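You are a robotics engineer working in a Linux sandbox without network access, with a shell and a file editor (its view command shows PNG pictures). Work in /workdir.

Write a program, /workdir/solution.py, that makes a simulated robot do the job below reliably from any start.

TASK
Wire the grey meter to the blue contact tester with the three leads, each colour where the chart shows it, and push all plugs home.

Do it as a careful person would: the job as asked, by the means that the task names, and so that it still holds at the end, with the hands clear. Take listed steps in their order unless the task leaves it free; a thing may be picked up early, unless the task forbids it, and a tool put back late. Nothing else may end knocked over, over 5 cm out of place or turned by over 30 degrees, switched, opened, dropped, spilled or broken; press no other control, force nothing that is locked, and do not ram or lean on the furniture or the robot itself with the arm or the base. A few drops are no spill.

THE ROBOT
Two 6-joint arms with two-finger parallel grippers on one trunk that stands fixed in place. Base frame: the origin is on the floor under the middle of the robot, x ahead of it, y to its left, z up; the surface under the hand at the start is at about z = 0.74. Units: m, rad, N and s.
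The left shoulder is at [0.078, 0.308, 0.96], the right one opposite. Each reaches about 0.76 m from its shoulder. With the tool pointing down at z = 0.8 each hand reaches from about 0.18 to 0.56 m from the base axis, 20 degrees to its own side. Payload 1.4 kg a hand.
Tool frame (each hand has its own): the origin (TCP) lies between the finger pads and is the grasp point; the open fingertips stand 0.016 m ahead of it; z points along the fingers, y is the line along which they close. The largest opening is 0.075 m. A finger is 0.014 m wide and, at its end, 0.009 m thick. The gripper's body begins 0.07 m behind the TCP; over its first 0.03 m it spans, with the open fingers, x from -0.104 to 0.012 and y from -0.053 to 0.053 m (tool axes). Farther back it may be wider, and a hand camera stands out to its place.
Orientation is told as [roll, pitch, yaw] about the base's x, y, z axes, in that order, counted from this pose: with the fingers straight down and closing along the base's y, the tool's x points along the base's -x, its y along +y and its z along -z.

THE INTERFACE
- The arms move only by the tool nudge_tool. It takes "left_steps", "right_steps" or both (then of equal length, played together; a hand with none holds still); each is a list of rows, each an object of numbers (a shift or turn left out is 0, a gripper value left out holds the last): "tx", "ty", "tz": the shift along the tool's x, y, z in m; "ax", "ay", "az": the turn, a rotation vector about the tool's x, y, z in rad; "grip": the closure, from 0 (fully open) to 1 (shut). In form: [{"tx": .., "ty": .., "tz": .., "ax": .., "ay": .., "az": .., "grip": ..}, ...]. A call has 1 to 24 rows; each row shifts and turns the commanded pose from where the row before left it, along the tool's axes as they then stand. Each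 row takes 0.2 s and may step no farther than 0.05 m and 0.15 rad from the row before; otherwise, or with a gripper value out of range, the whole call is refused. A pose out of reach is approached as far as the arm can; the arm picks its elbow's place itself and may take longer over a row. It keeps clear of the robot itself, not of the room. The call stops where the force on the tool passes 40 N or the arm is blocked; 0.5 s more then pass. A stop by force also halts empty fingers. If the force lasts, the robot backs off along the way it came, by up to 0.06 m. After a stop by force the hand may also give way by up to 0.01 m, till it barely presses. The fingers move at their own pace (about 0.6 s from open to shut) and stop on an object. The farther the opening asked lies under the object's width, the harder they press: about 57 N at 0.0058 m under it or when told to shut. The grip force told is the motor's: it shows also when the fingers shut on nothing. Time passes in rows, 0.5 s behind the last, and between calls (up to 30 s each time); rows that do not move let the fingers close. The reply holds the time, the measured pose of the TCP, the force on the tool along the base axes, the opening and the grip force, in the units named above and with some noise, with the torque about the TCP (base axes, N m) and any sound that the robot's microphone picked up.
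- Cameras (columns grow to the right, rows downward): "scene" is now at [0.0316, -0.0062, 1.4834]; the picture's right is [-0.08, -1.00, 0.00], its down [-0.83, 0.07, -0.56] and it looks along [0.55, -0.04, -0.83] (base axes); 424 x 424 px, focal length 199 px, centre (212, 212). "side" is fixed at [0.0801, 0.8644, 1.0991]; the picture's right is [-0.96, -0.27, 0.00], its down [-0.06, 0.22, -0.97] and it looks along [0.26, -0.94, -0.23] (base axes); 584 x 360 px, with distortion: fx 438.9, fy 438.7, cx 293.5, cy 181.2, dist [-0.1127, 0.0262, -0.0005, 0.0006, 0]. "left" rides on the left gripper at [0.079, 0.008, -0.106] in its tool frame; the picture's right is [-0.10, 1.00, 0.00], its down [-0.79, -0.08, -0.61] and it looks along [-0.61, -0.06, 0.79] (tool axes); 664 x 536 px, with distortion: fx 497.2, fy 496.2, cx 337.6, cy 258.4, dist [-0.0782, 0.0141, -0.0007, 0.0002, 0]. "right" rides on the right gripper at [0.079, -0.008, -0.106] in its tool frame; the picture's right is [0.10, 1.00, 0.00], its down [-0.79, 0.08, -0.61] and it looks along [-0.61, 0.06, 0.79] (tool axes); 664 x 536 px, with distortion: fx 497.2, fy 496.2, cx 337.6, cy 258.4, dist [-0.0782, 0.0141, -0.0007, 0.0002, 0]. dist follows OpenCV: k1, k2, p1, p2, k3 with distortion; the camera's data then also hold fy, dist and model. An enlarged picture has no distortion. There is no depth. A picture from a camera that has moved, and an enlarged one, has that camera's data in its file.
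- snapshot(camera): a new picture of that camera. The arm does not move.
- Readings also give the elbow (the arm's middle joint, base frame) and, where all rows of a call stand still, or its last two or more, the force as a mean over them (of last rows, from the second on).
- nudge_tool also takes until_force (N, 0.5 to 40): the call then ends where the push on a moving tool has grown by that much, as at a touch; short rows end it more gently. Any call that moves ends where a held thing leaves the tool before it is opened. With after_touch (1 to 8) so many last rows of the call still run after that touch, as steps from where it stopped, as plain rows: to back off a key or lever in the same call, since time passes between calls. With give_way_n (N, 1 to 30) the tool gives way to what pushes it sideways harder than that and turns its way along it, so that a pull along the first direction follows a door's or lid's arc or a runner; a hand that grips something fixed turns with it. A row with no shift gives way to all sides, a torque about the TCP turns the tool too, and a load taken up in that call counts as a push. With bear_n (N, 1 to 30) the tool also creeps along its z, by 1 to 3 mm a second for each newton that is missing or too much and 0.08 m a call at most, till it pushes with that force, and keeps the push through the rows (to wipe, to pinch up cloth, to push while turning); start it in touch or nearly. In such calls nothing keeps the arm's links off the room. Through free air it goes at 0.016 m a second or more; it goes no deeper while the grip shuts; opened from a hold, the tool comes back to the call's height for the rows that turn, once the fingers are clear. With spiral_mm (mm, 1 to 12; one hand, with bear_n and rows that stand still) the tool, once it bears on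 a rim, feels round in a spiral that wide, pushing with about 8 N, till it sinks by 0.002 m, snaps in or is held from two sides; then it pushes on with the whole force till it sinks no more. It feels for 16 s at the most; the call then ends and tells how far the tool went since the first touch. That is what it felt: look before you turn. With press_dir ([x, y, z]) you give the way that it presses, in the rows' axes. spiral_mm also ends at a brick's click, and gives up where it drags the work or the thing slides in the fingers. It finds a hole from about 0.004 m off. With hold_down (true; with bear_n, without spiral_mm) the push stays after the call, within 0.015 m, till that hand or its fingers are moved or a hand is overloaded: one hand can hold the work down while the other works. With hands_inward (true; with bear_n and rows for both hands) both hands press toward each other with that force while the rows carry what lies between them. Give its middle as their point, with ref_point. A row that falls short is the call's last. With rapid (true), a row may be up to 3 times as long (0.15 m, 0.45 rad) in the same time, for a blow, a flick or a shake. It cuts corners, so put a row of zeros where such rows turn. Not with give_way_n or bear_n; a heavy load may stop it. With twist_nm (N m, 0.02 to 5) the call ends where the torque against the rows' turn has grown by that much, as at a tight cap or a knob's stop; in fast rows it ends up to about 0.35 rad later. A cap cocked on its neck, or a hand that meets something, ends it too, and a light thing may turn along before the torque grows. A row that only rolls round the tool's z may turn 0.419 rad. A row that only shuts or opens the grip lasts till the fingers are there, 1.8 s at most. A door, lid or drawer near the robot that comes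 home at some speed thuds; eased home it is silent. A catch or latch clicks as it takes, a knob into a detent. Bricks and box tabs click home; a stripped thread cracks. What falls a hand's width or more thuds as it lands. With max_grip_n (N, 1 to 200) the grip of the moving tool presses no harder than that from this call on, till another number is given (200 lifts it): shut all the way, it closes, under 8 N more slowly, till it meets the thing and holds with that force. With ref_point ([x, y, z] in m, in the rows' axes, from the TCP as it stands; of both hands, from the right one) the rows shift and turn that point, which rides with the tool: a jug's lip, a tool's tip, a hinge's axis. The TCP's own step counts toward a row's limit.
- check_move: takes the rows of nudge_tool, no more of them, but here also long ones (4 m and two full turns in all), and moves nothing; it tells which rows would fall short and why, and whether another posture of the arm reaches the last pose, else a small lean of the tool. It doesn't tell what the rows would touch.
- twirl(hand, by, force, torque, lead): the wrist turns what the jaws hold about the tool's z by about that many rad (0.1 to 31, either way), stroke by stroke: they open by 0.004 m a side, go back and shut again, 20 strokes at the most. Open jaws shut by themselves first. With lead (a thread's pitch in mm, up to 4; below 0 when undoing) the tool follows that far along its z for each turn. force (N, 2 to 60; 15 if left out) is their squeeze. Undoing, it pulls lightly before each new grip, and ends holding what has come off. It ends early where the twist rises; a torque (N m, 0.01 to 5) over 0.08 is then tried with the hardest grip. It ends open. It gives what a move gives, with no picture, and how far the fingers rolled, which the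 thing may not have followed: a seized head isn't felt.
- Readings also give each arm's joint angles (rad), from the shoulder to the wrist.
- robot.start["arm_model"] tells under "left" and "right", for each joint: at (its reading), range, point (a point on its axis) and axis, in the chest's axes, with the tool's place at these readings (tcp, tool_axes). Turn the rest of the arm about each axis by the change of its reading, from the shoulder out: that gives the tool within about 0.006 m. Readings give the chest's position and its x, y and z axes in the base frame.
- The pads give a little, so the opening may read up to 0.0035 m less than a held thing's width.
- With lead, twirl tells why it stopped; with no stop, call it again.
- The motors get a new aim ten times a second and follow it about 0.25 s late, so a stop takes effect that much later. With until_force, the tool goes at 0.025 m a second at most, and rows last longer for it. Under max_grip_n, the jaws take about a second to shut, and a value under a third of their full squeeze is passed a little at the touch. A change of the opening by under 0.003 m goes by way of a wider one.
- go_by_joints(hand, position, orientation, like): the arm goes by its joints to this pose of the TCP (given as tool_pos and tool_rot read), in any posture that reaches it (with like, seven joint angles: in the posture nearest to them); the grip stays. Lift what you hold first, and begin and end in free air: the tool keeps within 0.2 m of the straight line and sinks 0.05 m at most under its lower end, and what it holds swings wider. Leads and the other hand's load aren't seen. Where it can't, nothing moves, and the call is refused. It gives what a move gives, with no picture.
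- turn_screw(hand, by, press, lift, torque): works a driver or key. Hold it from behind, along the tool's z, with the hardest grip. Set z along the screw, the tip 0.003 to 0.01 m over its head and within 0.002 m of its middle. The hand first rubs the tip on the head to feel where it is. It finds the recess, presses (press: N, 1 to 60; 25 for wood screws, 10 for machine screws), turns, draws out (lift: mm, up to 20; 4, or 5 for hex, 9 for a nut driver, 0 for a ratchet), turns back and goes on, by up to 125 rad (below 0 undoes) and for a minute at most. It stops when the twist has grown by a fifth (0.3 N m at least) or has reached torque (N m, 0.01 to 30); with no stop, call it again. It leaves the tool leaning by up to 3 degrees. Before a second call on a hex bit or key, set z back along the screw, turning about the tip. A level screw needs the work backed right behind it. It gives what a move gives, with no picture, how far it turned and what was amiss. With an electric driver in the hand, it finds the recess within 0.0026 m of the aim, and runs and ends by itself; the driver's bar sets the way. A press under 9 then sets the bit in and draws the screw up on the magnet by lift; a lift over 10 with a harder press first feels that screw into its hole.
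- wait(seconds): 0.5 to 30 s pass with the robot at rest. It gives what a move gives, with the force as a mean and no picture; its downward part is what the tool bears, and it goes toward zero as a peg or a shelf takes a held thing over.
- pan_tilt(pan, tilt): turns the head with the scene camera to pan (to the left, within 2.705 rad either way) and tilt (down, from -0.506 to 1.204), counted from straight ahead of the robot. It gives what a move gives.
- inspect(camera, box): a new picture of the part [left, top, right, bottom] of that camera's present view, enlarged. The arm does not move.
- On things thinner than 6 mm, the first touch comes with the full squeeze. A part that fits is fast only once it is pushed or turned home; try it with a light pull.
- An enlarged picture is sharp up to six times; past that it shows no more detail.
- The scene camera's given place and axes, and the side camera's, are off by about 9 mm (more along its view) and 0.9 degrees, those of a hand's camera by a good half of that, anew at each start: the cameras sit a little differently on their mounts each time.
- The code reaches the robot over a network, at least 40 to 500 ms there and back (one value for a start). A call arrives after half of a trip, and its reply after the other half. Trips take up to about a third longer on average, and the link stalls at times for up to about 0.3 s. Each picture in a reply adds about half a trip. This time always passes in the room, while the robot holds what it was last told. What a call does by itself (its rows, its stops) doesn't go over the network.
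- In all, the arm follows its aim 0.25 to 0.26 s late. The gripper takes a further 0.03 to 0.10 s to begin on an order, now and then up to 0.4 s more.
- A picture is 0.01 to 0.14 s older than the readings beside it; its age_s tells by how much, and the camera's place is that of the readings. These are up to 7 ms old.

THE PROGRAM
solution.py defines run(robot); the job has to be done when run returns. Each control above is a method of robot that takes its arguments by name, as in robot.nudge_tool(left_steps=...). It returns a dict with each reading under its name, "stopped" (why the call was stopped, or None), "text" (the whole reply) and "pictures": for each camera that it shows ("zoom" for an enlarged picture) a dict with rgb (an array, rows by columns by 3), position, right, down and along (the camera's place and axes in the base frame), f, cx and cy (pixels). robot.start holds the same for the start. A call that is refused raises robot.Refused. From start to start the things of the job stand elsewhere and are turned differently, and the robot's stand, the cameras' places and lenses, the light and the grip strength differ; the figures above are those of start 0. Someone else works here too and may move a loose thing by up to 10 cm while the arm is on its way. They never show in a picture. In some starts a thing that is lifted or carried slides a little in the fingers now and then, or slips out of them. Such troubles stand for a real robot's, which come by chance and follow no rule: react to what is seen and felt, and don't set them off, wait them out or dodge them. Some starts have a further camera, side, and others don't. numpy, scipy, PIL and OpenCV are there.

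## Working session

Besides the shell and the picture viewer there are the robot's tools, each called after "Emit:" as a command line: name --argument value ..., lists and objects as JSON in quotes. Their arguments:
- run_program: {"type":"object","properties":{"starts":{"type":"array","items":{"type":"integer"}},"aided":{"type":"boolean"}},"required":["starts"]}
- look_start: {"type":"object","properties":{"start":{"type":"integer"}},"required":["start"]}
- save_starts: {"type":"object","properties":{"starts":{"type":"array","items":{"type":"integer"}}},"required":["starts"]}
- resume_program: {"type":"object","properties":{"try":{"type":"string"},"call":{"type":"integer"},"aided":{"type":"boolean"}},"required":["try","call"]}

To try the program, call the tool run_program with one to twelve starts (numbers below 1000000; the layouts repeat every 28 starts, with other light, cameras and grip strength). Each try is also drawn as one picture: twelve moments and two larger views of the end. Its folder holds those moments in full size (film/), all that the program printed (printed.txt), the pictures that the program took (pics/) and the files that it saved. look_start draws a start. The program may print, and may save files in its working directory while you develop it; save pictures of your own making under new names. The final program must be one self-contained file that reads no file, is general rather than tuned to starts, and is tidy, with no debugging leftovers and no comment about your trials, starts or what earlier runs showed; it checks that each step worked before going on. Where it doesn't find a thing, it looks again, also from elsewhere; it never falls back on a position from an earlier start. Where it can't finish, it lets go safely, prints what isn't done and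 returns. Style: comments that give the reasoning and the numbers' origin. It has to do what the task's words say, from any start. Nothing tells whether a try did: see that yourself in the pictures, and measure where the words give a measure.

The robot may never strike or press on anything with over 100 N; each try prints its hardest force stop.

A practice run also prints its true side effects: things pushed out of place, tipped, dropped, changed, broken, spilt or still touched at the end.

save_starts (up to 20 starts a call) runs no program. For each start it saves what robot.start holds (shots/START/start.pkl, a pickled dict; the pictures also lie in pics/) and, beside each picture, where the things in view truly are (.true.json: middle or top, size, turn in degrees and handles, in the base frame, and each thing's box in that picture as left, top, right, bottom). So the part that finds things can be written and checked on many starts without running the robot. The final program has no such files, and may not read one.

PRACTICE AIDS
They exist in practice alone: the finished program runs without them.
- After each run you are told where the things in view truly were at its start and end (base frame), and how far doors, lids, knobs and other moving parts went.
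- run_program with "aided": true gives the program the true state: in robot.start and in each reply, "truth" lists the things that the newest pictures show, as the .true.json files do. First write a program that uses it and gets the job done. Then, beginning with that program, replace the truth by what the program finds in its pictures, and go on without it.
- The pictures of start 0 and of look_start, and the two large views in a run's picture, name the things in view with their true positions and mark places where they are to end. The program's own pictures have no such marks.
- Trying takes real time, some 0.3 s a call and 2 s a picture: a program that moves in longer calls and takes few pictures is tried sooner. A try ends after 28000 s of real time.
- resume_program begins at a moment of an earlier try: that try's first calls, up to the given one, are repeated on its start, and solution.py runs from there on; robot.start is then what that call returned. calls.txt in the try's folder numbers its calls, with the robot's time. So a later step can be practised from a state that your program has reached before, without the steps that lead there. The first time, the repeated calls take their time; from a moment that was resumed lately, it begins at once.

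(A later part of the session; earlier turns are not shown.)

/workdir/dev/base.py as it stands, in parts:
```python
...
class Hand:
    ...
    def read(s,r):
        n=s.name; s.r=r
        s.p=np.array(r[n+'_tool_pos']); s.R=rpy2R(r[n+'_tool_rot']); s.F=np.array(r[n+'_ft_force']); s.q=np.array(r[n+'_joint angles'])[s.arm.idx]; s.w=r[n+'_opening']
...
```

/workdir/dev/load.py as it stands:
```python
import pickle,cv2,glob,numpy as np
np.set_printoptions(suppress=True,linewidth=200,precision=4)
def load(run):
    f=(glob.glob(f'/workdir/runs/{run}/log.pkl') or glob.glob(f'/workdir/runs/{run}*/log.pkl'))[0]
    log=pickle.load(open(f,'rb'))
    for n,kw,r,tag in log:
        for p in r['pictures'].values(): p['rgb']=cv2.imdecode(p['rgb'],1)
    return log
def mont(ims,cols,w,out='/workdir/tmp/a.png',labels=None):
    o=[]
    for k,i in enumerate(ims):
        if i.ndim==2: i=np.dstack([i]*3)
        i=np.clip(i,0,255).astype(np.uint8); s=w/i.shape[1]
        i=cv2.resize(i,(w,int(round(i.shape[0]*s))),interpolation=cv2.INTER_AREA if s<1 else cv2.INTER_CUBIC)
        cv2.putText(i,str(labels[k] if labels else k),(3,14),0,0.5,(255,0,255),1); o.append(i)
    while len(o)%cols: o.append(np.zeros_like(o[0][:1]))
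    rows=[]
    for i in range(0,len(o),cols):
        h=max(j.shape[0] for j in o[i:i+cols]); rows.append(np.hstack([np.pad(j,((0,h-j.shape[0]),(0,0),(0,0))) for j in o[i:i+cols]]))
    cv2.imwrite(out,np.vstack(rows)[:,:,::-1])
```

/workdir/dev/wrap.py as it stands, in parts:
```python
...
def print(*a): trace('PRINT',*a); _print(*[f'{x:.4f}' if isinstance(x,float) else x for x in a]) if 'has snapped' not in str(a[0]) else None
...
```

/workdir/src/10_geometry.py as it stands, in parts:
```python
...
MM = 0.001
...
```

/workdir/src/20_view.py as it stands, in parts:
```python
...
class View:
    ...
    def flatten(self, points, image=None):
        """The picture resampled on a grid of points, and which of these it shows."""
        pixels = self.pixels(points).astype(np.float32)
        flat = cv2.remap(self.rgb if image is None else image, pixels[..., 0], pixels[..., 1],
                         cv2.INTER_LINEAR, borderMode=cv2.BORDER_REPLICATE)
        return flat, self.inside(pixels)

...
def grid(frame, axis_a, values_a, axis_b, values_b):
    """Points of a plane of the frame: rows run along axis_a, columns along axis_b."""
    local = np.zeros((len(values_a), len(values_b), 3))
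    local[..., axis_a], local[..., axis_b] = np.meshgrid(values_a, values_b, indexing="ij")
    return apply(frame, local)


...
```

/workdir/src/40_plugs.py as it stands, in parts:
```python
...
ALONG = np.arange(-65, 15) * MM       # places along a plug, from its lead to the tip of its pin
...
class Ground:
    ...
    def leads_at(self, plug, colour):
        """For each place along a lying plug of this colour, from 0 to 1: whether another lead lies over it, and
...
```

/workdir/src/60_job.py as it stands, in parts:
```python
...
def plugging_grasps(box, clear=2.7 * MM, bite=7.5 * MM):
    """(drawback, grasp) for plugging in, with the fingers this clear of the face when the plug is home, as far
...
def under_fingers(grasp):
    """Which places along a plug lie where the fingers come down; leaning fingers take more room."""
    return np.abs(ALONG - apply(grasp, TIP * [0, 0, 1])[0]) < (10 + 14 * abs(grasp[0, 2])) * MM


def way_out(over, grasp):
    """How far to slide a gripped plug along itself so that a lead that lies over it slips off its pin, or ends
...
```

```bash
cd /workdir && sed -n 401,800p src/60_job.py; cat dev/logger.py dev/wrap.py
```

```text
        points = sorted(points, key=lambda point: (not self.ground.hides(point), np.linalg.norm(point)))
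        for point in points if everywhere else filter(self.ground.hides, points):
            hand = min(self.able(), key=lambda hand: np.linalg.norm(hand.chain.points[0] - point))
            bearing = bearing_of(point - hand.chain.points[0])
            if any(np.linalg.norm(point - other) < 70 * MM for other in self.searched) \
                    or not room.lookouts(hand, point, bearing):
                continue
            self.searched.append(point)
            self.park(but=hand)
            self.look_down(hand, point, bearing)
            known = len(self.loose)
            self.note_plugs(Ground(hand.look(), point, 0.16, room, [hand]))
            trace("search", point, [(colour, round(score, 2), *eul(f)[[0, 1, 5]].round().tolist()) for score, colour, f, _ in self.loose[known:]])
            choice = self.choose(plug for plug in self.loose[known:] if everywhere or plug.colour in wanted)
            if choice:
                self.searched.pop()
                return choice
        return None

    def pick(self, job, plug, plan):
        """Take up the plug, after two closer looks. Returns the plan that was carried out."""
        hand, spot = plan.hand, plug
        hand.grip(plan.opening)
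        self.look_down(hand, apply(plug, [-BODY / 2, 0, 0]), heading_of(plug @ skewed(plan.grasp, plan.skew) @ AHEAD))
        try:
            plug, ground = self.see_plug(hand, job.colour, plug, 45 * MM, 180)
        except Trouble:
            self.setbacks += [(spot, "absent", 1), (spot, "plug", 5), (spot, "carry", 5)]
            raise
        for _ in range(2):
            plan = self.plan(job, plug, ground, [hand], ("plug", "carry"))
            if plan is None:
                break
            slide = way_out(ground.leads_at(plan.thing, job.colour)[0], plan.grasp)
            hand.grip(plan.opening)
            self.room.travel(hand, *above(plug @ skewed(plan.grasp, plan.skew), 30))
            plug, _ = self.see_plug(hand, job.colour, plug, 18 * MM, 20)
            trace("plan", plan.kind, plan.cost, plan.skew / DEG, eul(plan.grasp), "slide", slide * 1000, *[float(x[under_fingers(plan.grasp)].sum()) for x in ground.leads_at(plan.thing, job.colour)])
            if self.room.strain(hand, [plug @ skewed(plan.grasp, plan.skew)], plan.opening, 0) < np.inf:
                self.take(job, plug, plan, slide)
                return plan
        self.setbacks += [(spot, "plug", 8), (spot, "carry", 8)]
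        raise Trouble(f"the fingers have no room at the {job.colour} plug")

    def take(self, job, plug, plan, slide):
        """Shut the fingers on the plug, slide it this far along itself if there is room, and lift it."""
        hand, askew = plan.hand, skewed(plan.grasp, plan.skew)
        high = hand.lower(plug @ askew, 0.5 * MM + GRIP_DEPTH + tip_height(plan.grasp))
        if high > 8 * MM:
            raise Trouble(f"the fingers came down on something beside the {job.colour} plug")
        hand.grip(0)
        trace("grip", high * 1000, hand.opening * 1000, hand.force)
        by_flats = HOLDING[0] < hand.opening < HOLDING[1]
        if not (by_flats or (abs(plan.skew) > 45 * DEG and HOLDING[0] < hand.opening)):
            raise Trouble(f"the fingers did not get the {job.colour} plug")
        hand.held = hand.taken = inverse(plan.grasp if by_flats else askew)
        self.taken_at = hand.pose
        for length in slide * np.array([1, 0.7, 0.4] if slide else []):
            goal = shift(*length * plug[:3, 0] + 2 * MM * UP) @ hand.pose
            room, gap, _ = self.room.margins(hand, [goal], hand.opening, hand.held)
            if room[0] > 0.03 and gap[0] > 6 * MM:
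                hand.move(goal, step=10 * MM, limit=SNAG)
                self.taken_at = shift(z=-2 * MM) @ goal
                break
        hand.move(*above(hand.pose, 45), limit=SNAG)
        if plan.kind == "plug":
            self.check_held(hand, job.colour)

    def check_held(self, hand, colour):
        """Measure how the plug sits in the fingers; it may have slid or slipped out."""
        view = hand.look(around(hand.pose @ hand.held, 8 * MM))
        if hand.opening < HOLDING[0]:
            raise Trouble(f"the {colour} plug slipped out of the fingers")
        plug, fit = held_plug(view, hand.pose @ hand.held)
        if covered(view, plug, colour) > 0.15:
            trace("covered", covered(view, plug, colour))
            raise Caught(f"another lead lies between the fingers with the {colour} plug")
        # The picture tells the distance from the camera only to 2.5 mm. Unless the plug has slid, it sits at
        # the pads as it was taken: to 2.5 mm lengthwise, and to 1 mm in height, since the table was felt.
        pads = apply(inverse(hand.taken), [0, 0, 10 * MM]) * [1, 0, 0]
        slides = np.linspace(-6, 6, 49)[:, None] * MM * unit(apply(plug, [REAR, 0, 0]) - view.frame[:3, 3])
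        off = (apply(inverse(hand.pose @ hand.taken), apply(plug, pads) + slides) - pads) / [2.5 * MM, 2.5 * MM, MM]
        costs = ((slides / (2.5 * MM)) ** 2).sum(1) + 4 * np.log1p((off ** 2).sum(1) / 4)
        hand.held = inverse(hand.pose) @ shift(*slides[costs.argmin()]) @ plug
        trace("held", eul(inverse(hand.held))[[0, 1, 2, 4]], "slide", (costs.argmin() - 24) / 4, fit, covered(view, plug, colour))

    def lay_down(self, hand, job):
        """Lay the held plug on a bare part of the table, from where it can be plugged in."""
        room, places = self.room, []
        lean = np.arctan2(hand.held[2, 0], abs(hand.held[0, 0]))
        for x, y, heading in itertools.product((-0.05, -0.08, -0.11), np.arange(-0.3, 0.31, 0.03), range(-120, 121, 20)):
            spot = room.middle @ level([x, y, FLAT], heading * DEG)
            # A plug that has slid in the fingers must not make the hand lean more than the camera allows.
            target = spot @ pose(turn([0, max(lean - 45 * DEG, 0), 0])) @ inverse(hand.held)
            lowest = min(tip_height(target), apply(target @ hand.held, BODY_CORNERS)[:, 2].min())
            cost = 20 * self.ground.litter(spot, (-50, 15), (-25, 25)) + abs(heading) / 60 + 4 * distance(spot, hand.pose)
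            places.append((cost, spot, above(shift(z=TABLE + 0.5 * MM - lowest) @ target, 35, 0), hand))
        target = self.best_place(job, places)
        if target is None:
            raise Trouble("there is no free place for the plug")
        self.set_down(hand, target)

    def set_down(self, hand, target):
        self.room.travel(hand, *above(target, 35))
        hand.lower(target)
        self.release(hand)

    def release(self, hand):
        hand.grip(max(hand.opening, HOLDING[1]) + 12 * MM)
        hand.held = None
        hand.move(*above(hand.pose, 35))

    def drag(self, job, plug, plan):
        """Draw a plug that the fingers cannot get at over the table by its lead, gently held."""
        hand, piece = plan.hand, plan.thing
        hand.grip(plan.opening)
        self.look_down(hand, piece[:3, 3], heading_of(piece @ skewed(plan.grasp, plan.skew) @ AHEAD))
        ground = Ground(hand.look(around(piece @ shift(BODY / 2), 45 * MM)), piece[:3, 3], 80 * MM, self.room, [hand])
        plan = NO_PLAN
        for along in (0, -15, 15, -30):
            found = ground.lead_at(job.colour, [piece @ level([along * MM, side * MM, 0], bend * DEG) @ shift(7 * MM)
                                                for side in range(-18, 19) for bend in range(-30, 31, 10)])
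            if found is not None:
                plan = min(plan, self.dragging(job.colour, found @ shift(-7 * MM), ground, [hand], abs(along) / 30),
                           key=cost_of)
        if plan is NO_PLAN:
            raise Trouble(f"the hand finds no place to take the {job.colour} lead")
        piece, target, places = plan.thing, plan.thing @ skewed(plan.grasp, plan.skew), []
        per_metre = -15 if self.ground.hides(plug[:3, 3]) else 5      # a plug out of sight may lie far behind
        for length, bend in itertools.product(np.arange(0.04, 0.17, 0.02), np.arange(-75, 76, 15) * DEG):
            # The plug trails the hand, so it ends on the line from the hand to where it lies now.
            way = -length * turn(UP * bend) @ piece[:3, 0]
            end = piece[:3, 3] + way
            ahead = unit((plug[:3, 3] - end) * [1, 1, 0])
            spot = level(end + ahead * distance(plug, piece) + UP * (FLAT - CABLE), bearing_of(ahead))
            if self.room.on_table(end) and self.room.gaps(np.linspace(plug[:3, 3], spot[:3, 3], 9)).min() > 0:
                places.append((per_metre * length + abs(bend) + 10 * self.ground.litter(spot, (-40, -10), (-22, 22)), spot,
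                               [shift(*way * share + UP * 10 * MM) @ target for share in (0.3, 0.6, 1)], hand))
        goal = self.best_place(job, places)
        if goal is None:
            raise Trouble(f"there is no room to draw the {job.colour} lead")
        hand.grip(plan.opening)
        self.room.travel(hand, *above(target, 25))
        high = hand.lower(target, 0.3 * MM, 8 * MM)           # a lead's picture does not tell its height
        hand.grip(2 * MM)
        trace("drag", high * 1000, hand.opening * 1000, eul(target), eul(goal), plan.cost)
        if not 2.3 * MM < hand.opening < 5.5 * MM:
            raise Trouble(f"the fingers did not get the {job.colour} lead alone")
        hand.move(*above(hand.pose, 10))
        hand.move(shift(z=high) @ goal, step=10 * MM, limit=SNAG)
        self.release(hand)

    # ------------------------------------------------------------ plugging in

    def see_socket(self, hand, job, reach):
        """Level the hand on the face. If the box was moved, which is more than the readings are off from
        posture to posture, bring its frame up to date instead and return True."""
        box, face = self.room.boxes[job.box], self.room.faces[job.box]
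        view = hand.look()
        seen = face.track(view, box, reach)
        if seen is None:
            seen = face.search(view, box)
            seen = None if seen is None else face.track(view, seen, 12 * MM)
        if seen is None:
            raise Trouble(f"the {job.box}'s face is not in sight")
        trace("face", eul(inverse(box) @ seen))
        moved = job.box in self.shifted or distance(seen, box) > 18 * MM
        if moved:
            self.room.boxes[job.box] = level([*seen[:2, 3], SOCKET_Z], heading_of(seen))
            self.shifted.discard(job.box)
        hand.level_on(seen, self.room.boxes[job.box])
        return moved

    def come_before(self, hand, job, grasp):
        """Bring the hand before and above the socket, and look at the face; again if the box was moved."""
        for reach in (20 * MM, 10 * MM):
            self.room.travel(hand, self.room.socket(job) @ shift(-35 * MM, 0, 40 * MM) @ grasp)
            if not self.see_socket(hand, job, reach):
                break

    def line_up(self, hand, job):
        """The frame along whose x the held plug goes in. It is the socket's, unless the plug has tipped in the
        fingers so that the hand would have no room: the pin has some degrees of play in its hole."""
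        options = []
        for pitch in range(-4, 5):
            socket = self.room.socket(job) @ pose(turn([0, pitch * DEG, 0]))
            poses = [socket @ shift(-back * MM) @ inverse(hand.held) for back in (28, 11)]
            room, gap, height = (margin.min() for margin in self.room.margins(hand, poses, hand.opening))
            if room > 0.03 and gap > 0 and height > 10 * MM:
                options.append((abs(pitch) / 2 + max(4 - gap / MM, 0), socket))
        if not options:
            raise Trouble(f"the {job.colour} plug cannot go in as it is held")
        trace("line", eul(inverse(self.room.socket(job)) @ min(options, key=cost_of)[1])[4], min(options, key=cost_of)[0])
        return min(options, key=cost_of)[1]

    def push(self, hand, job, socket):
        """Push the plug along this frame's x, harder where it does not go on, until it snaps home or the fingers
        are at the face. It slides with 5 to 10 N and snaps at about 14 N; with 21 N a box may turn. Returns
        where the body's front stands before the face (0 is home)."""
        grasp, force = inverse(hand.held), 2
        # Under load the readings run some 2 mm ahead of the fingers.
        deepest = min(2 * MM - overhang(inverse(self.room.socket(job)) @ socket @ grasp, job.box), 4 * MM)
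        lead = (hand.aim - hand.read)[:3, 3]
        depth = (inverse(socket) @ hand.pose @ hand.held)[0, 3]
        while not hand.snapped and depth < deepest:
            against, *aside = -hand.force @ socket[:3, :3]
            if max(force + 4, against) > (18.5 if depth > ENTERED else 14) or np.hypot(*aside) > 16:
                break
            goal = socket @ shift(depth + MM)
            hand.press(goal @ grasp, goal[:3, 3], socket[:3, 0] * force, lead)
            place = (inverse(socket) @ hand.pose @ hand.held)[:3, 3]
            trace("push", force, place * 1000, socket[:3, :3].T @ hand.force, "snap" * hand.snapped)
            if place[0] < ENTERED:                            # not yet in the hole: keep the pin before it
                lead = lead - 0.5 * socket[:3, 1:3] @ place[1:]
            force += 1.5 * (place[0] - depth < 0.8 * MM)
            depth = place[0]
        goal = socket @ shift(depth)
        hand.press(goal @ grasp, goal[:3, 3], np.zeros(3), lead)
        trace("relax", (inverse(socket) @ hand.pose @ hand.held)[:3, 3] * 1000, socket[:3, :3].T @ hand.force)
        return depth

    def draw_out(self, hand, job):
        """Straight back, in case the pin is in its hole."""
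        hand.move(shift(*-25 * MM * self.room.socket(job)[:3, 0]) @ hand.pose, step=5 * MM)

    def plug_in(self, hand, job):
        def station(socket, back):
            return socket @ shift(-back * MM) @ inverse(hand.held)
        self.come_before(hand, job, inverse(hand.held))
        self.check_held(hand, job.colour)
        hand.move(station(self.line_up(hand, job), 28), limit=SNAG)
        self.see_socket(hand, job, 10 * MM)
        hand.snapped = False
        try:
            # The hole takes a pin from about 1.5 mm off. The camera looks along the plug from above, so it
            # tells left from right well and the height less well: if the pin stands on the rim, try that.
            for up in (0, 0, -1.5, 1.5, -3, 3):
                hand.settle(station(self.line_up(hand, job), 21), MM)
                self.check_held(hand, job.colour)
                self.see_socket(hand, job, 6 * MM)
                socket = shift(z=up * MM) @ self.line_up(hand, job)
                hand.settle(station(socket, 17), 0.5 * MM)
                depth = self.push(hand, job, socket)
                if hand.snapped or (depth > ENTERED and self.stays_in(hand, job)):
                    break
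            else:
                raise Trouble(f"the {job.colour} plug does not go into its socket")
        except Trouble:
            if not hand.snapped:
                self.draw_out(hand, job)
                raise
        self.push_home(hand, job, (inverse(self.room.socket(job)) @ hand.pose @ hand.held)[0, 3])

    def stays_in(self, hand, job):
        """Whether the pictures show the pin so far in its hole that the fingers may let go. A pin that stands
        on the rim lets the hand go on too, by tipping the plug."""
        self.check_held(hand, job.colour)
        self.see_socket(hand, job, 6 * MM)
        plug = inverse(self.room.socket(job)) @ hand.pose @ hand.held
        trace("stays", eul(plug))
        return plug[0, 3] > 5 * MM - PIN and np.hypot(*plug[1:3, 3]) < 2.5 * MM and abs(plug[2, 0]) < 6 * DEG

    def push_home(self, hand, job, depth):
        """Until the plug, which stands in its socket at this depth, has snapped home: take it farther back
        and push again. Then let go and rise."""
        try:
            for _ in range(3):
                if hand.snapped:
                    break
                hand.grip(OPENING)
                hand.held = None
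                self.see_socket(hand, job, 6 * MM)
                plan = self.pushing(job, [hand])
                plug = plan.thing @ shift(min(depth, -2 * MM))
                hand.settle(plug @ plan.grasp, 0.7 * MM)
                hand.grip(0)
                trace("regrip", hand.opening * 1000, eul(plan.grasp), depth * 1000, plan.cost)
                if hand.opening < 2 * CABLE:
                    raise Trouble(f"the fingers missed the {job.colour} plug in its socket")
                hand.held = hand.taken = inverse(hand.pose) @ plug
                depth = self.push(hand, job, plan.thing)
            if not hand.snapped:
                raise Trouble(f"the {job.colour} plug does not snap home")
        except Trouble:
            if not hand.snapped:
                self.draw_out(hand, job)
                raise
        hand.grip(OPENING)
        hand.held = None
        self.room.seated.add(job)
        print(f"The {job.colour} plug has snapped into the {job.box}'s socket {job.socket + 1}.")
        hand.move(shift(*-12 * MM * self.room.socket(job)[:3, 0] + 45 * MM * UP) @ hand.pose, step=10 * MM)

    def take_up_again(self, job, plan):
        """Go back to a plug that stands in its socket, between 2 and 10 mm short of home, and push it home."""
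        hand, depth = plan.hand, -6 * MM
        hand.grip(OPENING)
        self.come_before(hand, job, plan.grasp)
        for height in (25 * MM, 0):
            hand.move(self.room.socket(job) @ shift(depth, 0, height) @ plan.grasp, limit=SNAG)
            self.see_socket(hand, job, 10 * MM)
        hand.snapped, self.taken_at = False, None
        self.push_home(hand, job, depth)

    # ------------------------------------------------------------ the whole

    def let_go(self, hand, job, caught):
        """After a trouble: lay down what the hand still holds, and free the fingers. What is caught goes back
        to where it came from."""
        ways = [lambda: self.lay_down(hand, job)]
        if self.taken_at is not None:
            ways.append(lambda: self.set_down(hand, self.taken_at))
        for way in ways[::-1] if caught else ways:
            if hand.held is not None and hand.opening > 2 * CABLE:
                try:
                    way()
                except Trouble as trouble:
                    print(f"Laying the plug down did not work: {trouble}.")
        if hand.shut:
            self.release(hand)

    def attempt(self, job, plug, plan):
        """Carry out a plan. What did not work at this plug costs more the next time, so that other ways are
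        tried in turn."""
        trace("JOB", tuple(job), plan.hand.side, eul(plug), plan.kind, plan.cost)
        self.park(but=plan.hand)
        try:
            if plan.kind == "drag":
                self.drag(job, plug, plan)
            elif plan.kind == "push":
                self.take_up_again(job, plan)
            elif self.pick(job, plug, plan).kind == "carry":
                self.lay_down(plan.hand, job)
            else:
                self.plug_in(plan.hand, job)
        except Exception as trouble:      # a fit that breaks down on an odd picture is a trouble like any other
            print(f"Trying again: {trouble}.")
            trace("EXC", "" if isinstance(trouble, Trouble) else traceback.format_exc())
            caught = isinstance(trouble, Caught) and plan.hand.opening > HOLDING[0]
            self.setbacks.append((plug, "plug", 8 * caught))
            self.let_go(plan.hand, job, caught)
        finally:
            self.setbacks.append((plug, plan.kind, 3 * (job not in self.room.seated)))

    def next_step(self):
        """(job, plug, plan) to go on with; None if nothing more can be done."""
        for job in self.begun:
            plan = self.pushing(job, self.able())
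            if plan.cost + self.setback(plan.thing, "push") < 12:     # three or four tries
                return job, plan.thing, plan
        if not self.open_jobs():
            return None
        # A hidden plug comes first, before other leads are laid over it.
        choice = (self.missing() and self.search(False)) or self.choose(self.loose)
        # What no hand gets at is drawn out by its lead, from where that runs out of the head's sight.
        choice = choice or self.choose(
            (Loose(0.75, colour, end, self.ground) for colour in {job.colour for job in self.open_jobs()}
             for end in self.ground.lost_ends(colour)
             if self.setback(end, "drag") < 9 and all(distance(end, self.room.socket(job)) > 0.1 for job in self.jobs)),
            ("drag",))
        if not choice:
            self.searched = []
        return choice or self.search(True)

    def work(self):
        if not self.get_ready():
            print("Not done: the boxes or the chart were not found, so nothing is wired.")
            return
        for _ in range(self.ROUNDS):
            try:
                self.survey()
                choice = self.next_step()
                if choice is None:
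                    break
                self.attempt(*choice)
            except Exception as trouble:
                print(f"Looking again: {trouble}.")
                trace("EXC", "" if isinstance(trouble, Trouble) else traceback.format_exc())
        for job in self.jobs:
            if job not in self.room.seated:
                print(f"Not done: the {job.colour} plug is not home in the {job.box}'s socket {job.socket + 1}.")


def run(robot):
    Wiring(robot).work()
class Logged:
    """development only: keeps every reply"""
    def __init__(s,robot):
        s._r=robot; s.start=robot.start; s.Refused=robot.Refused; s.log=[]; s.tag=''; s._keep('start',{},robot.start)
    def _keep(s,name,kw,r):
        import cv2
        q={k:v for k,v in r.items() if k!='pictures'}
        q['pictures']={c:{**p,'rgb':cv2.imencode('.png',p['rgb'])[1]} for c,p in r.get('pictures',{}).items()}
        s.log.append((name,kw,q,s.tag))
    def __getattr__(s,name):
        def f(**kw):
            r=getattr(s._r,name)(**kw); s._keep(name,kw,r); return r
        return f
    def dump(s):
        import pickle
        pickle.dump(s.log,open('log.pkl','wb'))


# ---- development wrapper
import pickle,time,traceback
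_R=[None]; _T=[]; RES=[]
def eul(T): return np.r_[(T[:3,3]*1000).round(1),Rotation.from_matrix(T[:3,:3]).as_euler('xyz',degrees=True).round(1)]
def trace(*a):
    s=' '.join(f'{x:.2f}' if isinstance(x,float) else str(x) for x in a)
    _T.append(f'[{len(_R[0].log)-1}] '+s)
_look=Hand.look
def _look2(self,at=None):
    import sys
    _R[0].tag=sys._getframe(1).f_code.co_name
    v=_look(self,at); _R[0].log[-1][2]['state']=dict(frame=v.frame,pose=self.pose,held=self.held,opening=self.opening,tilt=self.tilt,offset=self.offset,side=self.side,boxes=dict(_R[1].room.boxes),job=_R[2]); _R[0].tag=''; return v
Hand.look=_look2
_pick=Wiring.pick
def _pick2(self,job,plug,plan):
    _R[2]=tuple(job); return _pick(self,job,plug,plan)
Wiring.pick=_pick2
_print=print
def print(*a): trace('PRINT',*a); _print(*[f'{x:.4f}' if isinstance(x,float) else x for x in a]) if 'has snapped' not in str(a[0]) else None
def run(robot):
    np.set_printoptions(suppress=True,linewidth=200,precision=1)
    robot=Logged(robot); W=Wiring(robot); _R[:]=[robot,W,None]; t=time.process_time()
    try: W.work()
    except Exception: _print(traceback.format_exc()[-700:])
    finally:
        _print('seated',len(W.room.seated),'cpu %.0f'%(time.process_time()-t)); robot.dump(); open('trace.txt','w').write('\n'.join(_T)+'\n')
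        pickle.dump(dict(front=W.room.front,boxes=W.room.boxes,wall=W.room.wall,middle=W.room.middle,head=W.head_error,res=RES,faces={k:f.__dict__ for k,f in W.room.faces.items()}),open('room.pkl','wb'))
```

```bash
cd /workdir && ls -t tmp/*.py | head -20 && grep -l clutter tmp/*.py && grep -l sees.pkl tmp/*.py
```

```text
tmp/e18.py
tmp/r3.py
tmp/r2.py
tmp/r1.py
tmp/bk2.py
tmp/bk1.py
tmp/bk0.py
tmp/cl1.py
tmp/cl0.py
tmp/c.py
tmp/p23.py
tmp/e17.py
tmp/p22.py
tmp/d4.py
tmp/p21.py
tmp/p20.py
tmp/d3.py
tmp/d2.py
tmp/d1.py
tmp/sp2.py
tmp/cl0.py
tmp/cl1.py
tmp/bk0.py
tmp/bk1.py
tmp/bk2.py
```

```bash
cd /workdir && for f in cl0 cl1 bk0 bk2 r1 r2 r3; do echo "== $f"; cat tmp/$f.py; done
```

```text
== cl0
exec(open('/workdir/dev/lib.py').read())
import re,os
out=[]
for run in sorted(os.listdir('runs')):
    if run[:3] not in('014','015','016','017'): continue
    if not os.path.exists(f'runs/{run}/room.pkl'): continue
    log=load(run); room,hands,head=room_of(run,log)
    T=open(f'runs/{run}/trace.txt').read().split('\n')
    sees={}
    for l in T:
        m=re.match(r'\[(\d+)\] see (\w+) \[(.*?)\] (\S+)',l)
        if m:
            i=int(m[1]); sc=float(m[4])
            if i not in sees or sc>sees[i][2]: sees[i]=(m[2],np.array(m[3].split(),float),sc)
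    jobs=[int(re.match(r'\[(\d+)',l)[1]) for l in T if re.match(r'\[\d+\] JOB',l)]
    for j,nx in zip(jobs,jobs[1:]+[10**6]):
        ii=[i for i in sorted(sees) if j<i<nx]
        if not ii: continue
        i=ii[0]; c,e,sc=sees[i]
        if sc<0.42: continue
        st=log[i][2]['state']; h=hands[st['side']=='right']
        for k in range(i+1):
            if 'left_opening' in log[k][2]: h.note(log[k][2])
        h.tilt,h.sag=st['tilt'],st['sag']
        view=View(log[i][2]['pictures']['zoom'],st['frame']); plug=level(e[:3]*MM,e[5]*DEG)
        room.boxes=dict(st['boxes'])
        g=Ground(view,apply(plug,[-BODY/2,0,0]),115*MM,room,[h])
        ev=[l[:110] for l in T if (m:=re.match(r'\[(\d+)\] (grip|covered|PRINT)',l)) and j<int(m[1])<nx]
        view.rgb=view.rgb.astype(np.uint8)
        out.append(dict(run=run,i=i,colour=c,plug=plug,sc=sc,view=view.__dict__,ground=g.__dict__,ev=ev,sees=[sees[k] for k in ii]))
pickle.dump(out,open('tmp/clutter.pkl','wb')); print(len(out))
== cl1
exec(open('/workdir/dev/lib.py').read())
D=pickle.load(open('tmp/clutter.pkl','rb'))
def obj(cls,d): o=cls.__new__(cls); o.__dict__=dict(d); return o
ims=[];lab=[]
for n,d in enumerate(D):
    v=obj(View,d['view']); v.rgb=v.rgb.astype(np.float32); g=obj(Ground,d['ground']); p=d['plug']
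    lit=g.litter(p,(-60,20),(11,25))+g.litter(p,(-60,20),(-25,-11))+2*g.litter(p,(-60,15),(-4,5),d['colour'])
    d['lit']=lit
    if lit>0.03:
        flat,_=v.flatten(grid(p,0,np.arange(35,-85,-0.5)*MM,1,np.arange(40,-40,-0.5)*MM)); flat=np.ascontiguousarray(flat)
        for x in(0,-13,-45): cv2.line(flat,(0,(35-x)*2),(12,(35-x)*2),(0,255,0),1)
        for y in(-20,-11,11,20): cv2.line(flat,((40-y)*2,225),((40-y)*2,240),(0,255,0),1)
        ims.append(flat); lab.append(f'{n} {d["run"][9:]}:{d["i"]}'); print(n,d['run'],d['i'],d['colour'],'%.2f'%lit,[re.sub(r'\[\d+\] (PRINT )?','',e)[:60] for e in d['ev']] if (re:=__import__('re')) else 0)
mont(ims,10,170,labels=lab)
== bk0
exec(open('/workdir/dev/lib.py').read())
import re,os
out=[]
for run in sorted(os.listdir('runs')):
    if run[:3] not in('014','015','016','017'): continue
    if not os.path.exists(f'runs/{run}/room.pkl'): continue
    log=load(run); room,hands,head=room_of(run,log)
    T=open(f'runs/{run}/trace.txt').read().split('\n')
    sees={}; last=None; first=False
    for l in T:
        m=re.match(r"\[(\d+)\] JOB \('(\w+)'.*?\[(.*?)\]",l)
        if m: last=np.array(m[3].split(),float); first=True; colour=m[2]
        m=re.match(r'\[(\d+)\] see (\w+) \[(.*?)\] (\S+)',l)
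        if m:
            i=int(m[1]); sc=float(m[4]); e=np.array(m[3].split(),float)
            if i not in sees:
                if not first: last=sees[max(sees)]['e']
                sees[i]=dict(prior=level(last[:3]*MM,last[5]*DEG),first=first,colour=colour,sc=-1); first=False
            if sc>sees[i]['sc']: sees[i].update(sc=sc,e=e)
    for i,d in sees.items():
        if run=='017_start47' and i>500: continue
        st=log[i][2]['state']; h=hands[st['side']=='right']
        for k in range(i+1):
            if 'left_opening' in log[k][2]: h.note(log[k][2])
        h.tilt,h.sag=st['tilt'],st['sag']
        view=View(log[i][2]['pictures']['zoom'],st['frame']); room.boxes=dict(st['boxes'])
        reach=(45 if d['first'] else 18)*MM
        g=Ground(view,apply(d['prior'],[-BODY/2,0,0]),reach+70*MM,room,[h])
        view.rgb=view.rgb.astype(np.uint8)
        out.append(dict(run=run,i=i,view=view.__dict__,shown=g.shown,table=g.table,reach=reach,**d))
pickle.dump(out,open('tmp/sees.pkl','wb')); print(len(out))
for c in COLOURS:
    for f in(True,False):
        a=np.array([[d['sc'],d['e'][2]] for d in out if d['colour']==c and d['first']==f]); print(c,f,len(a),np.percentile(a[:,0],[0,5,10,25,50]),np.percentile(a[:,1],[0,5,25,50,75,95,100]))
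print([(n,d['run'][4:],d['i'],d['colour'][0],d['sc'],d['e'][2]) for n,d in enumerate(out) if d['sc']<0.72])
== bk2
exec(open('/workdir/dev/lib.py').read())
import multiprocessing as mp
cv2.setNumThreads(1)
D=pickle.load(open('tmp/sees.pkl','rb'))
def obj(cls,d): o=cls.__new__(cls); o.__dict__=dict(d); return o
def ground_of(d,v):
    g=Ground.__new__(Ground); span=np.arange(-d['reach']-70*MM,d['reach']+70*MM,MM); m=apply(d['prior'],[-BODY/2,0,0])
    g.eye=v.frame[:3,3]; g.points=grid(shift(m[0],m[1],TABLE+FLAT),0,span,1,span); flat,_=v.flatten(g.points); g.shown=d['shown']; g.table=d['table']
    g.match={c:colour_match(flat,g.table,c)*g.shown for c in COLOURS}; return g
def wide(rgb,table,colour,lo,hi):
    m=colour_match(rgb,table,colour); red,green,blue=np.moveaxis(np.log((rgb+8)/(table+8)),-1,0)
    if colour=='black': return np.maximum(m,ramp(-np.maximum(red,blue),lo,hi))
    return m
def see(d,var):
    v=obj(View,d['view']); v.rgb=v.rgb.astype(np.float32); g=ground_of(d,v); plug=d['prior']; colour=d['colour']; reach=d['reach']; swing=180 if d['first'] else 20
    middle=plug@shift(-BODY/2); headings=heading_of(plug)+np.arange(-swing,swing+1,10)*DEG
    match=wide(v.rgb,g.table,colour,*var['dark']) if 'dark' in var else colour_match(v.rgb,g.table,colour)
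    if 'soft' in var and colour!='black':
        red,green,blue=np.moveaxis(np.log((v.rgb+8)/(g.table+8)),-1,0)
        match=ramp(red-np.maximum(green,blue),0.12,0.45) if colour=='red' else ramp(np.minimum(red,green)-blue,0.2,0.6)
    fits=[(0.0,None)]; n=0
    seeds=[f for _,f in g.plugs(colour,headings,[middle[:3,3]])+[(0,plug)] if distance(f@shift(-BODY/2),middle)<1.5*reach]
    def fit(f):
        fr,o=fit_plug(v,match,f,var.get('slack',[0.15,0.1,0.3,0.03,0.03,0.012]),np.array(var.get('reaches',[4,2.5,1.2,0.7,0.5,0.4]))*MM)
        return o-var.get('zp',0)*((apply(fr,[-BODY/2,0,0])[2]-TABLE-FLAT)/(20*MM))**2,fr
    for f in seeds+[seeds[0]@o for o in var.get('more',[])]:
        if max(fits,key=cost_of)[0]<var.get('good',0.75): fits.append(fit(f)); n+=1
    o,f=max(fits,key=cost_of); return o,f,n
def job(a): 
    try: return see(D[a[0]],a[1])
    except Exception as e: print(a[0],e); return 0,None,0
if __name__=='__main__':
    V=eval(sys.argv[1]); sel=[n for n,d in enumerate(D) if not 67<=n<=75 and n!=45 and (d['sc']<0.8 or n%6==0)]
    res={}
    with mp.Pool(2) as P:
        for name,var in V.items():
            t=time.time(); R=P.map(job,[(n,var) for n in sel]); res[name]=dict(zip(sel,R))
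            sc=np.array([r[0] for r in R]); print(name,len(sel),'mean %.3f'%sc.mean(),'<.5',(sc<0.5).sum(),'<.65',(sc<0.65).sum(),'<.75',(sc<0.75).sum(),'fits',sum(r[2] for r in R),'%.0fs'%(time.time()-t),[(n,round(float(r[0]),2)) for n,r in zip(sel,R) if r[0]<0.65],flush=True)
    pickle.dump(res,open('tmp/bk2.pkl','wb'))
== r1
exec(open('/workdir/dev/lib.py').read())
W,log=wiring_at('017_start48',698); h=W.hands[0]; room=W.room
print(h.side,h.chain.limits.T, h.chain.lengths, h.chain.wrist, h.chain.points[:2], turn_of(h.tilt)/DEG, h.sag)
for p in [(226,-406,-30),(184,-464,-40),(265,-448,-30)]:
    plug=level([p[0]*MM,p[1]*MM,TABLE+FLAT],p[2]*DEG); print(p)
    for back in (3,14.5):
      for way in (0,180):
        for lean in (-25,-16,-8,0,8,15,30,45):
            row=[]
            for skew in (-60,-40,-20,0,20,40,60):
                g=level([-back*MM,0,0],way*DEG)@grasp_at(lean*DEG,TIP[2]*np.sin(lean*DEG),GRIP_DEPTH)
                P=above(plug@skewed(g,skew*DEG),0,25,50)
                ang,r,_=h.chain.solve(h.as_read(P)); j=np.minimum(ang-h.chain.limits[:,0],h.chain.limits[:,1]-ang).min(0).argmin()
                ro,gap,_=(m.min() for m in room.margins(h,P,OPENING))
                row.append('%s j%d %5.2f %4.0f'%('*' if ro>0.03 and gap>5*MM else ' ',j,ro,gap*1000))
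            if any(float(x.split()[-2])>-0.12 and float(x.split()[-1])>-12 for x in row): print(back,way,'%3d'%lean,'|'.join(row))
== r2
exec(open('/workdir/dev/lib.py').read()); exec(open('/workdir/dev/truth.py').read())
for s in range(28):
    W=truth_wiring(s); room=W.room
    for job in JOBS:
        def best(roll,op):
            out=[]
            for h in W.hands:
                for db,g in plugging_grasps(job.box):
                    sk=room.socket(job); deep=max(overhang(g,job.box)+2.7*MM,0)
                    P=[sk@shift(-b,0,u)@pose(turn([roll*DEG,0,0]))@g for b,u in((deep,0),(30*MM,0),(35*MM,40*MM))]
                    ro,gap,_=(m.min() for m in room.margins(h,P,op))
                    # the gap to everything but the box's own face
                    other=Room(W.hands); other.boxes={k:v for k,v in room.boxes.items() if k!=job.box}; other.wall,other.middle=room.wall,room.middle
                    g2=other.margins(h,P,op)[1].min()
                    if ro>0.03 and gap>-0.02: out.append((round(g2*1000,1),h.side[0],db,round(ro,2),round(gap*1000,1)))
            return out
        o=best(0,OPENING); good=[x for x in o if x[0]>10 and x[2]<1]
        if not good:
            print(s,job.box,job.socket,' | '.join(f"{roll}: "+' '.join(f'{x[1]}{x[2]}:{x[0]:.0f}/{x[4]:.0f}' for x in sorted(best(roll,OPENING),key=lambda x:-min(x[0],x[4]+10)+x[2])[:1]) for roll in(0,10,20,25,-10,-20,-25)))
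== r3
exec(open('/workdir/dev/lib.py').read()); exec(open('/workdir/dev/truth.py').read())
import os
for run in sorted(os.listdir('runs')):
    if run[:3] not in('015','016','017'): continue
    s=int(run.split('start')[1])%28
    if s in(5,16,25,26): continue
    log=pickle.load(open(f'runs/{run}/log.pkl','rb')); T=truth_wiring(s).room.boxes; rows=[]
    for n,k,r,t in log:
        st=r.get('state')
        if st and len(st['boxes'])==2 and t=='see_plug':
            b=st['boxes']; rows.append(np.r_[eul(inverse(T['meter'])@b['meter'])[[0,1,5]],eul(inverse(T['tester'])@b['tester'])[[0,1,5]]])
    print(run,*[r for r in np.array(rows)[[0,len(rows)//2,-1]]])
```

```bash
cd /workdir && cat > tmp/k1.py <<'E'
exec(open('/workdir/dev/lib.py').read())
import re
D=pickle.load(open('tmp/clutter.pkl','rb'))
def obj(cls,d): o=cls.__new__(cls); o.__dict__=dict(d); return o
g40=[g for db,g in plugging_grasps('tester')][0]; g45=[g for db,g in plugging_grasps('meter')][0]
ims=[];lab=[]
for n,d in enumerate(D):
    g=obj(Ground,d['ground']); p=d['plug']
    over,beside=g.leads_at(p,d['colour']); z=under_fingers(g45)
    cost=2*over[z].sum()+max(beside[z].sum()-12,0)/2
    sl=way_out(over,g45)
    if cost>0.5 or sl:
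        print(n,d['run'][4:],d['i'],d['colour'],'cost %.1f over %.1f/%.1f beside %.1f slide %.0f'%(cost,over[z].sum(),over.sum(),beside[z].sum(),sl*1000),[re.sub(r'\[\d+\] (PRINT )?','',e)[:40] for e in d['ev']])
        v=obj(View,d['view']); v.rgb=v.rgb.astype(np.float32)
        flat,_=v.flatten(grid(p,0,np.arange(35,-85,-0.5)*MM,1,np.arange(40,-40,-0.5)*MM)); flat=np.ascontiguousarray(flat)
        for x in (ALONG[z][[0,-1]]*1000): cv2.line(flat,(0,int((35-x)*2)),(12,int((35-x)*2)),(0,255,0),1)
        ims.append(flat); lab.append(f'{n} c{cost:.1f} s{sl*1000:.0f}')
mont(ims,8,170,labels=lab)
E
python3 tmp/k1.py
```

```text
0 start14 22 yellow cost 0.0 over 0.0/0.6 beside 0.0 slide -20 ['grip 0.85 11.50 [-1.5 -1.3  2.1]', "The yellow plug is in the tester's socke"]
5 start14 297 black cost 12.3 over 0.0/0.0 beside 36.6 slide 0 ['grip 4.30 12.00 [ 0.1 -1.2  4.2]', 'Trying again: the left arm did not get w', 'Not done: the black plug is not in the t']
32 start20 561 black cost 21.1 over 10.6/13.6 beside 0.0 slide 47 ['Trying again: the fingers have no room a']
37 start3 177 yellow cost 0.0 over 0.0/1.7 beside 0.0 slide -16 ['grip 2.39 11.90 [-5.   0.1  7.5]', 'The yellow plug has snapped into the tes']
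39 start3 285 black cost 13.5 over 0.0/5.4 beside 39.0 slide -16 ['grip 3.57 12.30 [-0.6  0.5  2.6]', 'The black plug has snapped into the mete']
41 start29 89 yellow cost 0.0 over 0.0/6.6 beside 0.0 slide -22 ['grip 2.35 11.80 [ 0.5 -0.5 -0.7]', 'The yellow plug has snapped into the tes']
54 start36 167 red cost 0.0 over 0.0/4.6 beside 8.8 slide 29 ["Trying again: the hand's camera does not"]
55 start36 182 red cost 0.0 over 0.0/4.3 beside 8.8 slide 28 ["Trying again: the hand's camera does not"]
56 start36 196 red cost 0.0 over 0.0/4.4 beside 8.9 slide 28 ['grip 1.14 11.90 [ 0.4 -1.9  4.1]']
63 start44 119 red cost 12.4 over 0.0/0.0 beside 36.9 slide 0 ['grip 3.48 11.80 [-4.3 -0.6  6.3]', "The red plug has snapped into the meter'"]
76 start52 144 yellow cost 0.0 over 0.0/2.0 beside 0.0 slide -13 ['grip 0.41 11.90 [-2.5 -0.1  5.4]', 'The yellow plug has snapped into the met']
83 start36 159 red cost 0.0 over 0.0/4.2 beside 7.9 slide 28 ['grip 4.17 11.90 [ 0.5 -2.1  6.6]', 'covered 0.26', 'Trying again: another lead lies between ']
86 start36 285 red cost 21.3 over 4.5/4.5 beside 36.7 slide 46 ['grip 4.19 12.10 [-2.1  1.8  7.6]', 'covered 0.26', 'Trying again: another lead lies between ']
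88 start36 356 red cost 10.3 over 2.1/2.1 beside 24.4 slide 48 ["Trying again: the hand's camera does not"]
89 start36 366 red cost 10.5 over 2.2/2.2 beside 24.0 slide 48 ['grip 4.87 12.30 [-0.1  0.7  7.9]', 'covered 0.29', 'Trying again: another lead lies between ']
90 start36 426 red cost 4.8 over 2.2/2.2 beside 12.8 slide 48 ['grip 3.92 12.10 [-2.6  1.5  6.9]', 'covered 0.48', 'Trying again: another lead lies between ']
91 start36 504 black cost 0.0 over 0.0/3.3 beside 2.0 slide 35 ["Trying again: the hand's camera does not"]
92 start36 518 black cost 0.0 over 0.0/3.4 beside 1.2 slide 35 ['Trying again: the fingers have no room a']
93 start36 534 red cost 6.8 over 3.3/3.3 beside 12.4 slide 43 ['grip 1.00 11.80 [-2.6  3.4  5.1]']
99 start36 802 black cost 23.7 over 8.9/8.9 beside 23.6 slide 56 ['grip 1.13 12.10 [-0.8  0.7  2.5]', 'The black plug has snapped into the test']
101 start38 102 red cost 0.0 over 0.0/2.3 beside 0.0 slide -16 ['grip 0.19 12.00 [-1.3  1.   3.4]', 'The red plug has snapped into the tester']
104 start38 274 black cost 20.9 over 10.4/13.5 beside 0.0 slide 47 ["Trying again: the hand's camera does not"]
106 start38 359 black cost 12.4 over 0.0/0.2 beside 36.9 slide 0 ['grip 0.41 11.90 [-0.2 -0.5  1.5]', 'Trying again: something holds the right ', 'Laying the plug down did not work: the r', 'Laying the plug down did not work: the r']
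109 start44 147 red cost 12.3 over 0.0/0.0 beside 36.6 slide 0 ['grip 2.61 12.00 [-4.  -1.8  5.7]', "The red plug has snapped into the meter'"]
113 start46 22 black cost 1.1 over 0.0/0.0 beside 14.3 slide 0 ['grip 2.73 11.70 [-0.3  0.5  4.3]', 'The black plug has snapped into the test']
116 start46 193 red cost 3.6 over 0.0/7.2 beside 19.2 slide 21 ['Trying again: the fingers have no room a']
117 start46 263 red cost 4.2 over 0.0/8.9 beside 20.4 slide 33 ['grip 1.87 12.50 [-0.5 -0.9  3.5]', 'covered 0.20', 'Trying again: another lead lies between ']
120 start46 462 red cost 2.8 over 1.1/9.8 beside 13.1 slide 37 ['grip -0.25 11.90 [-1.2 -1.8  4.9]']
```

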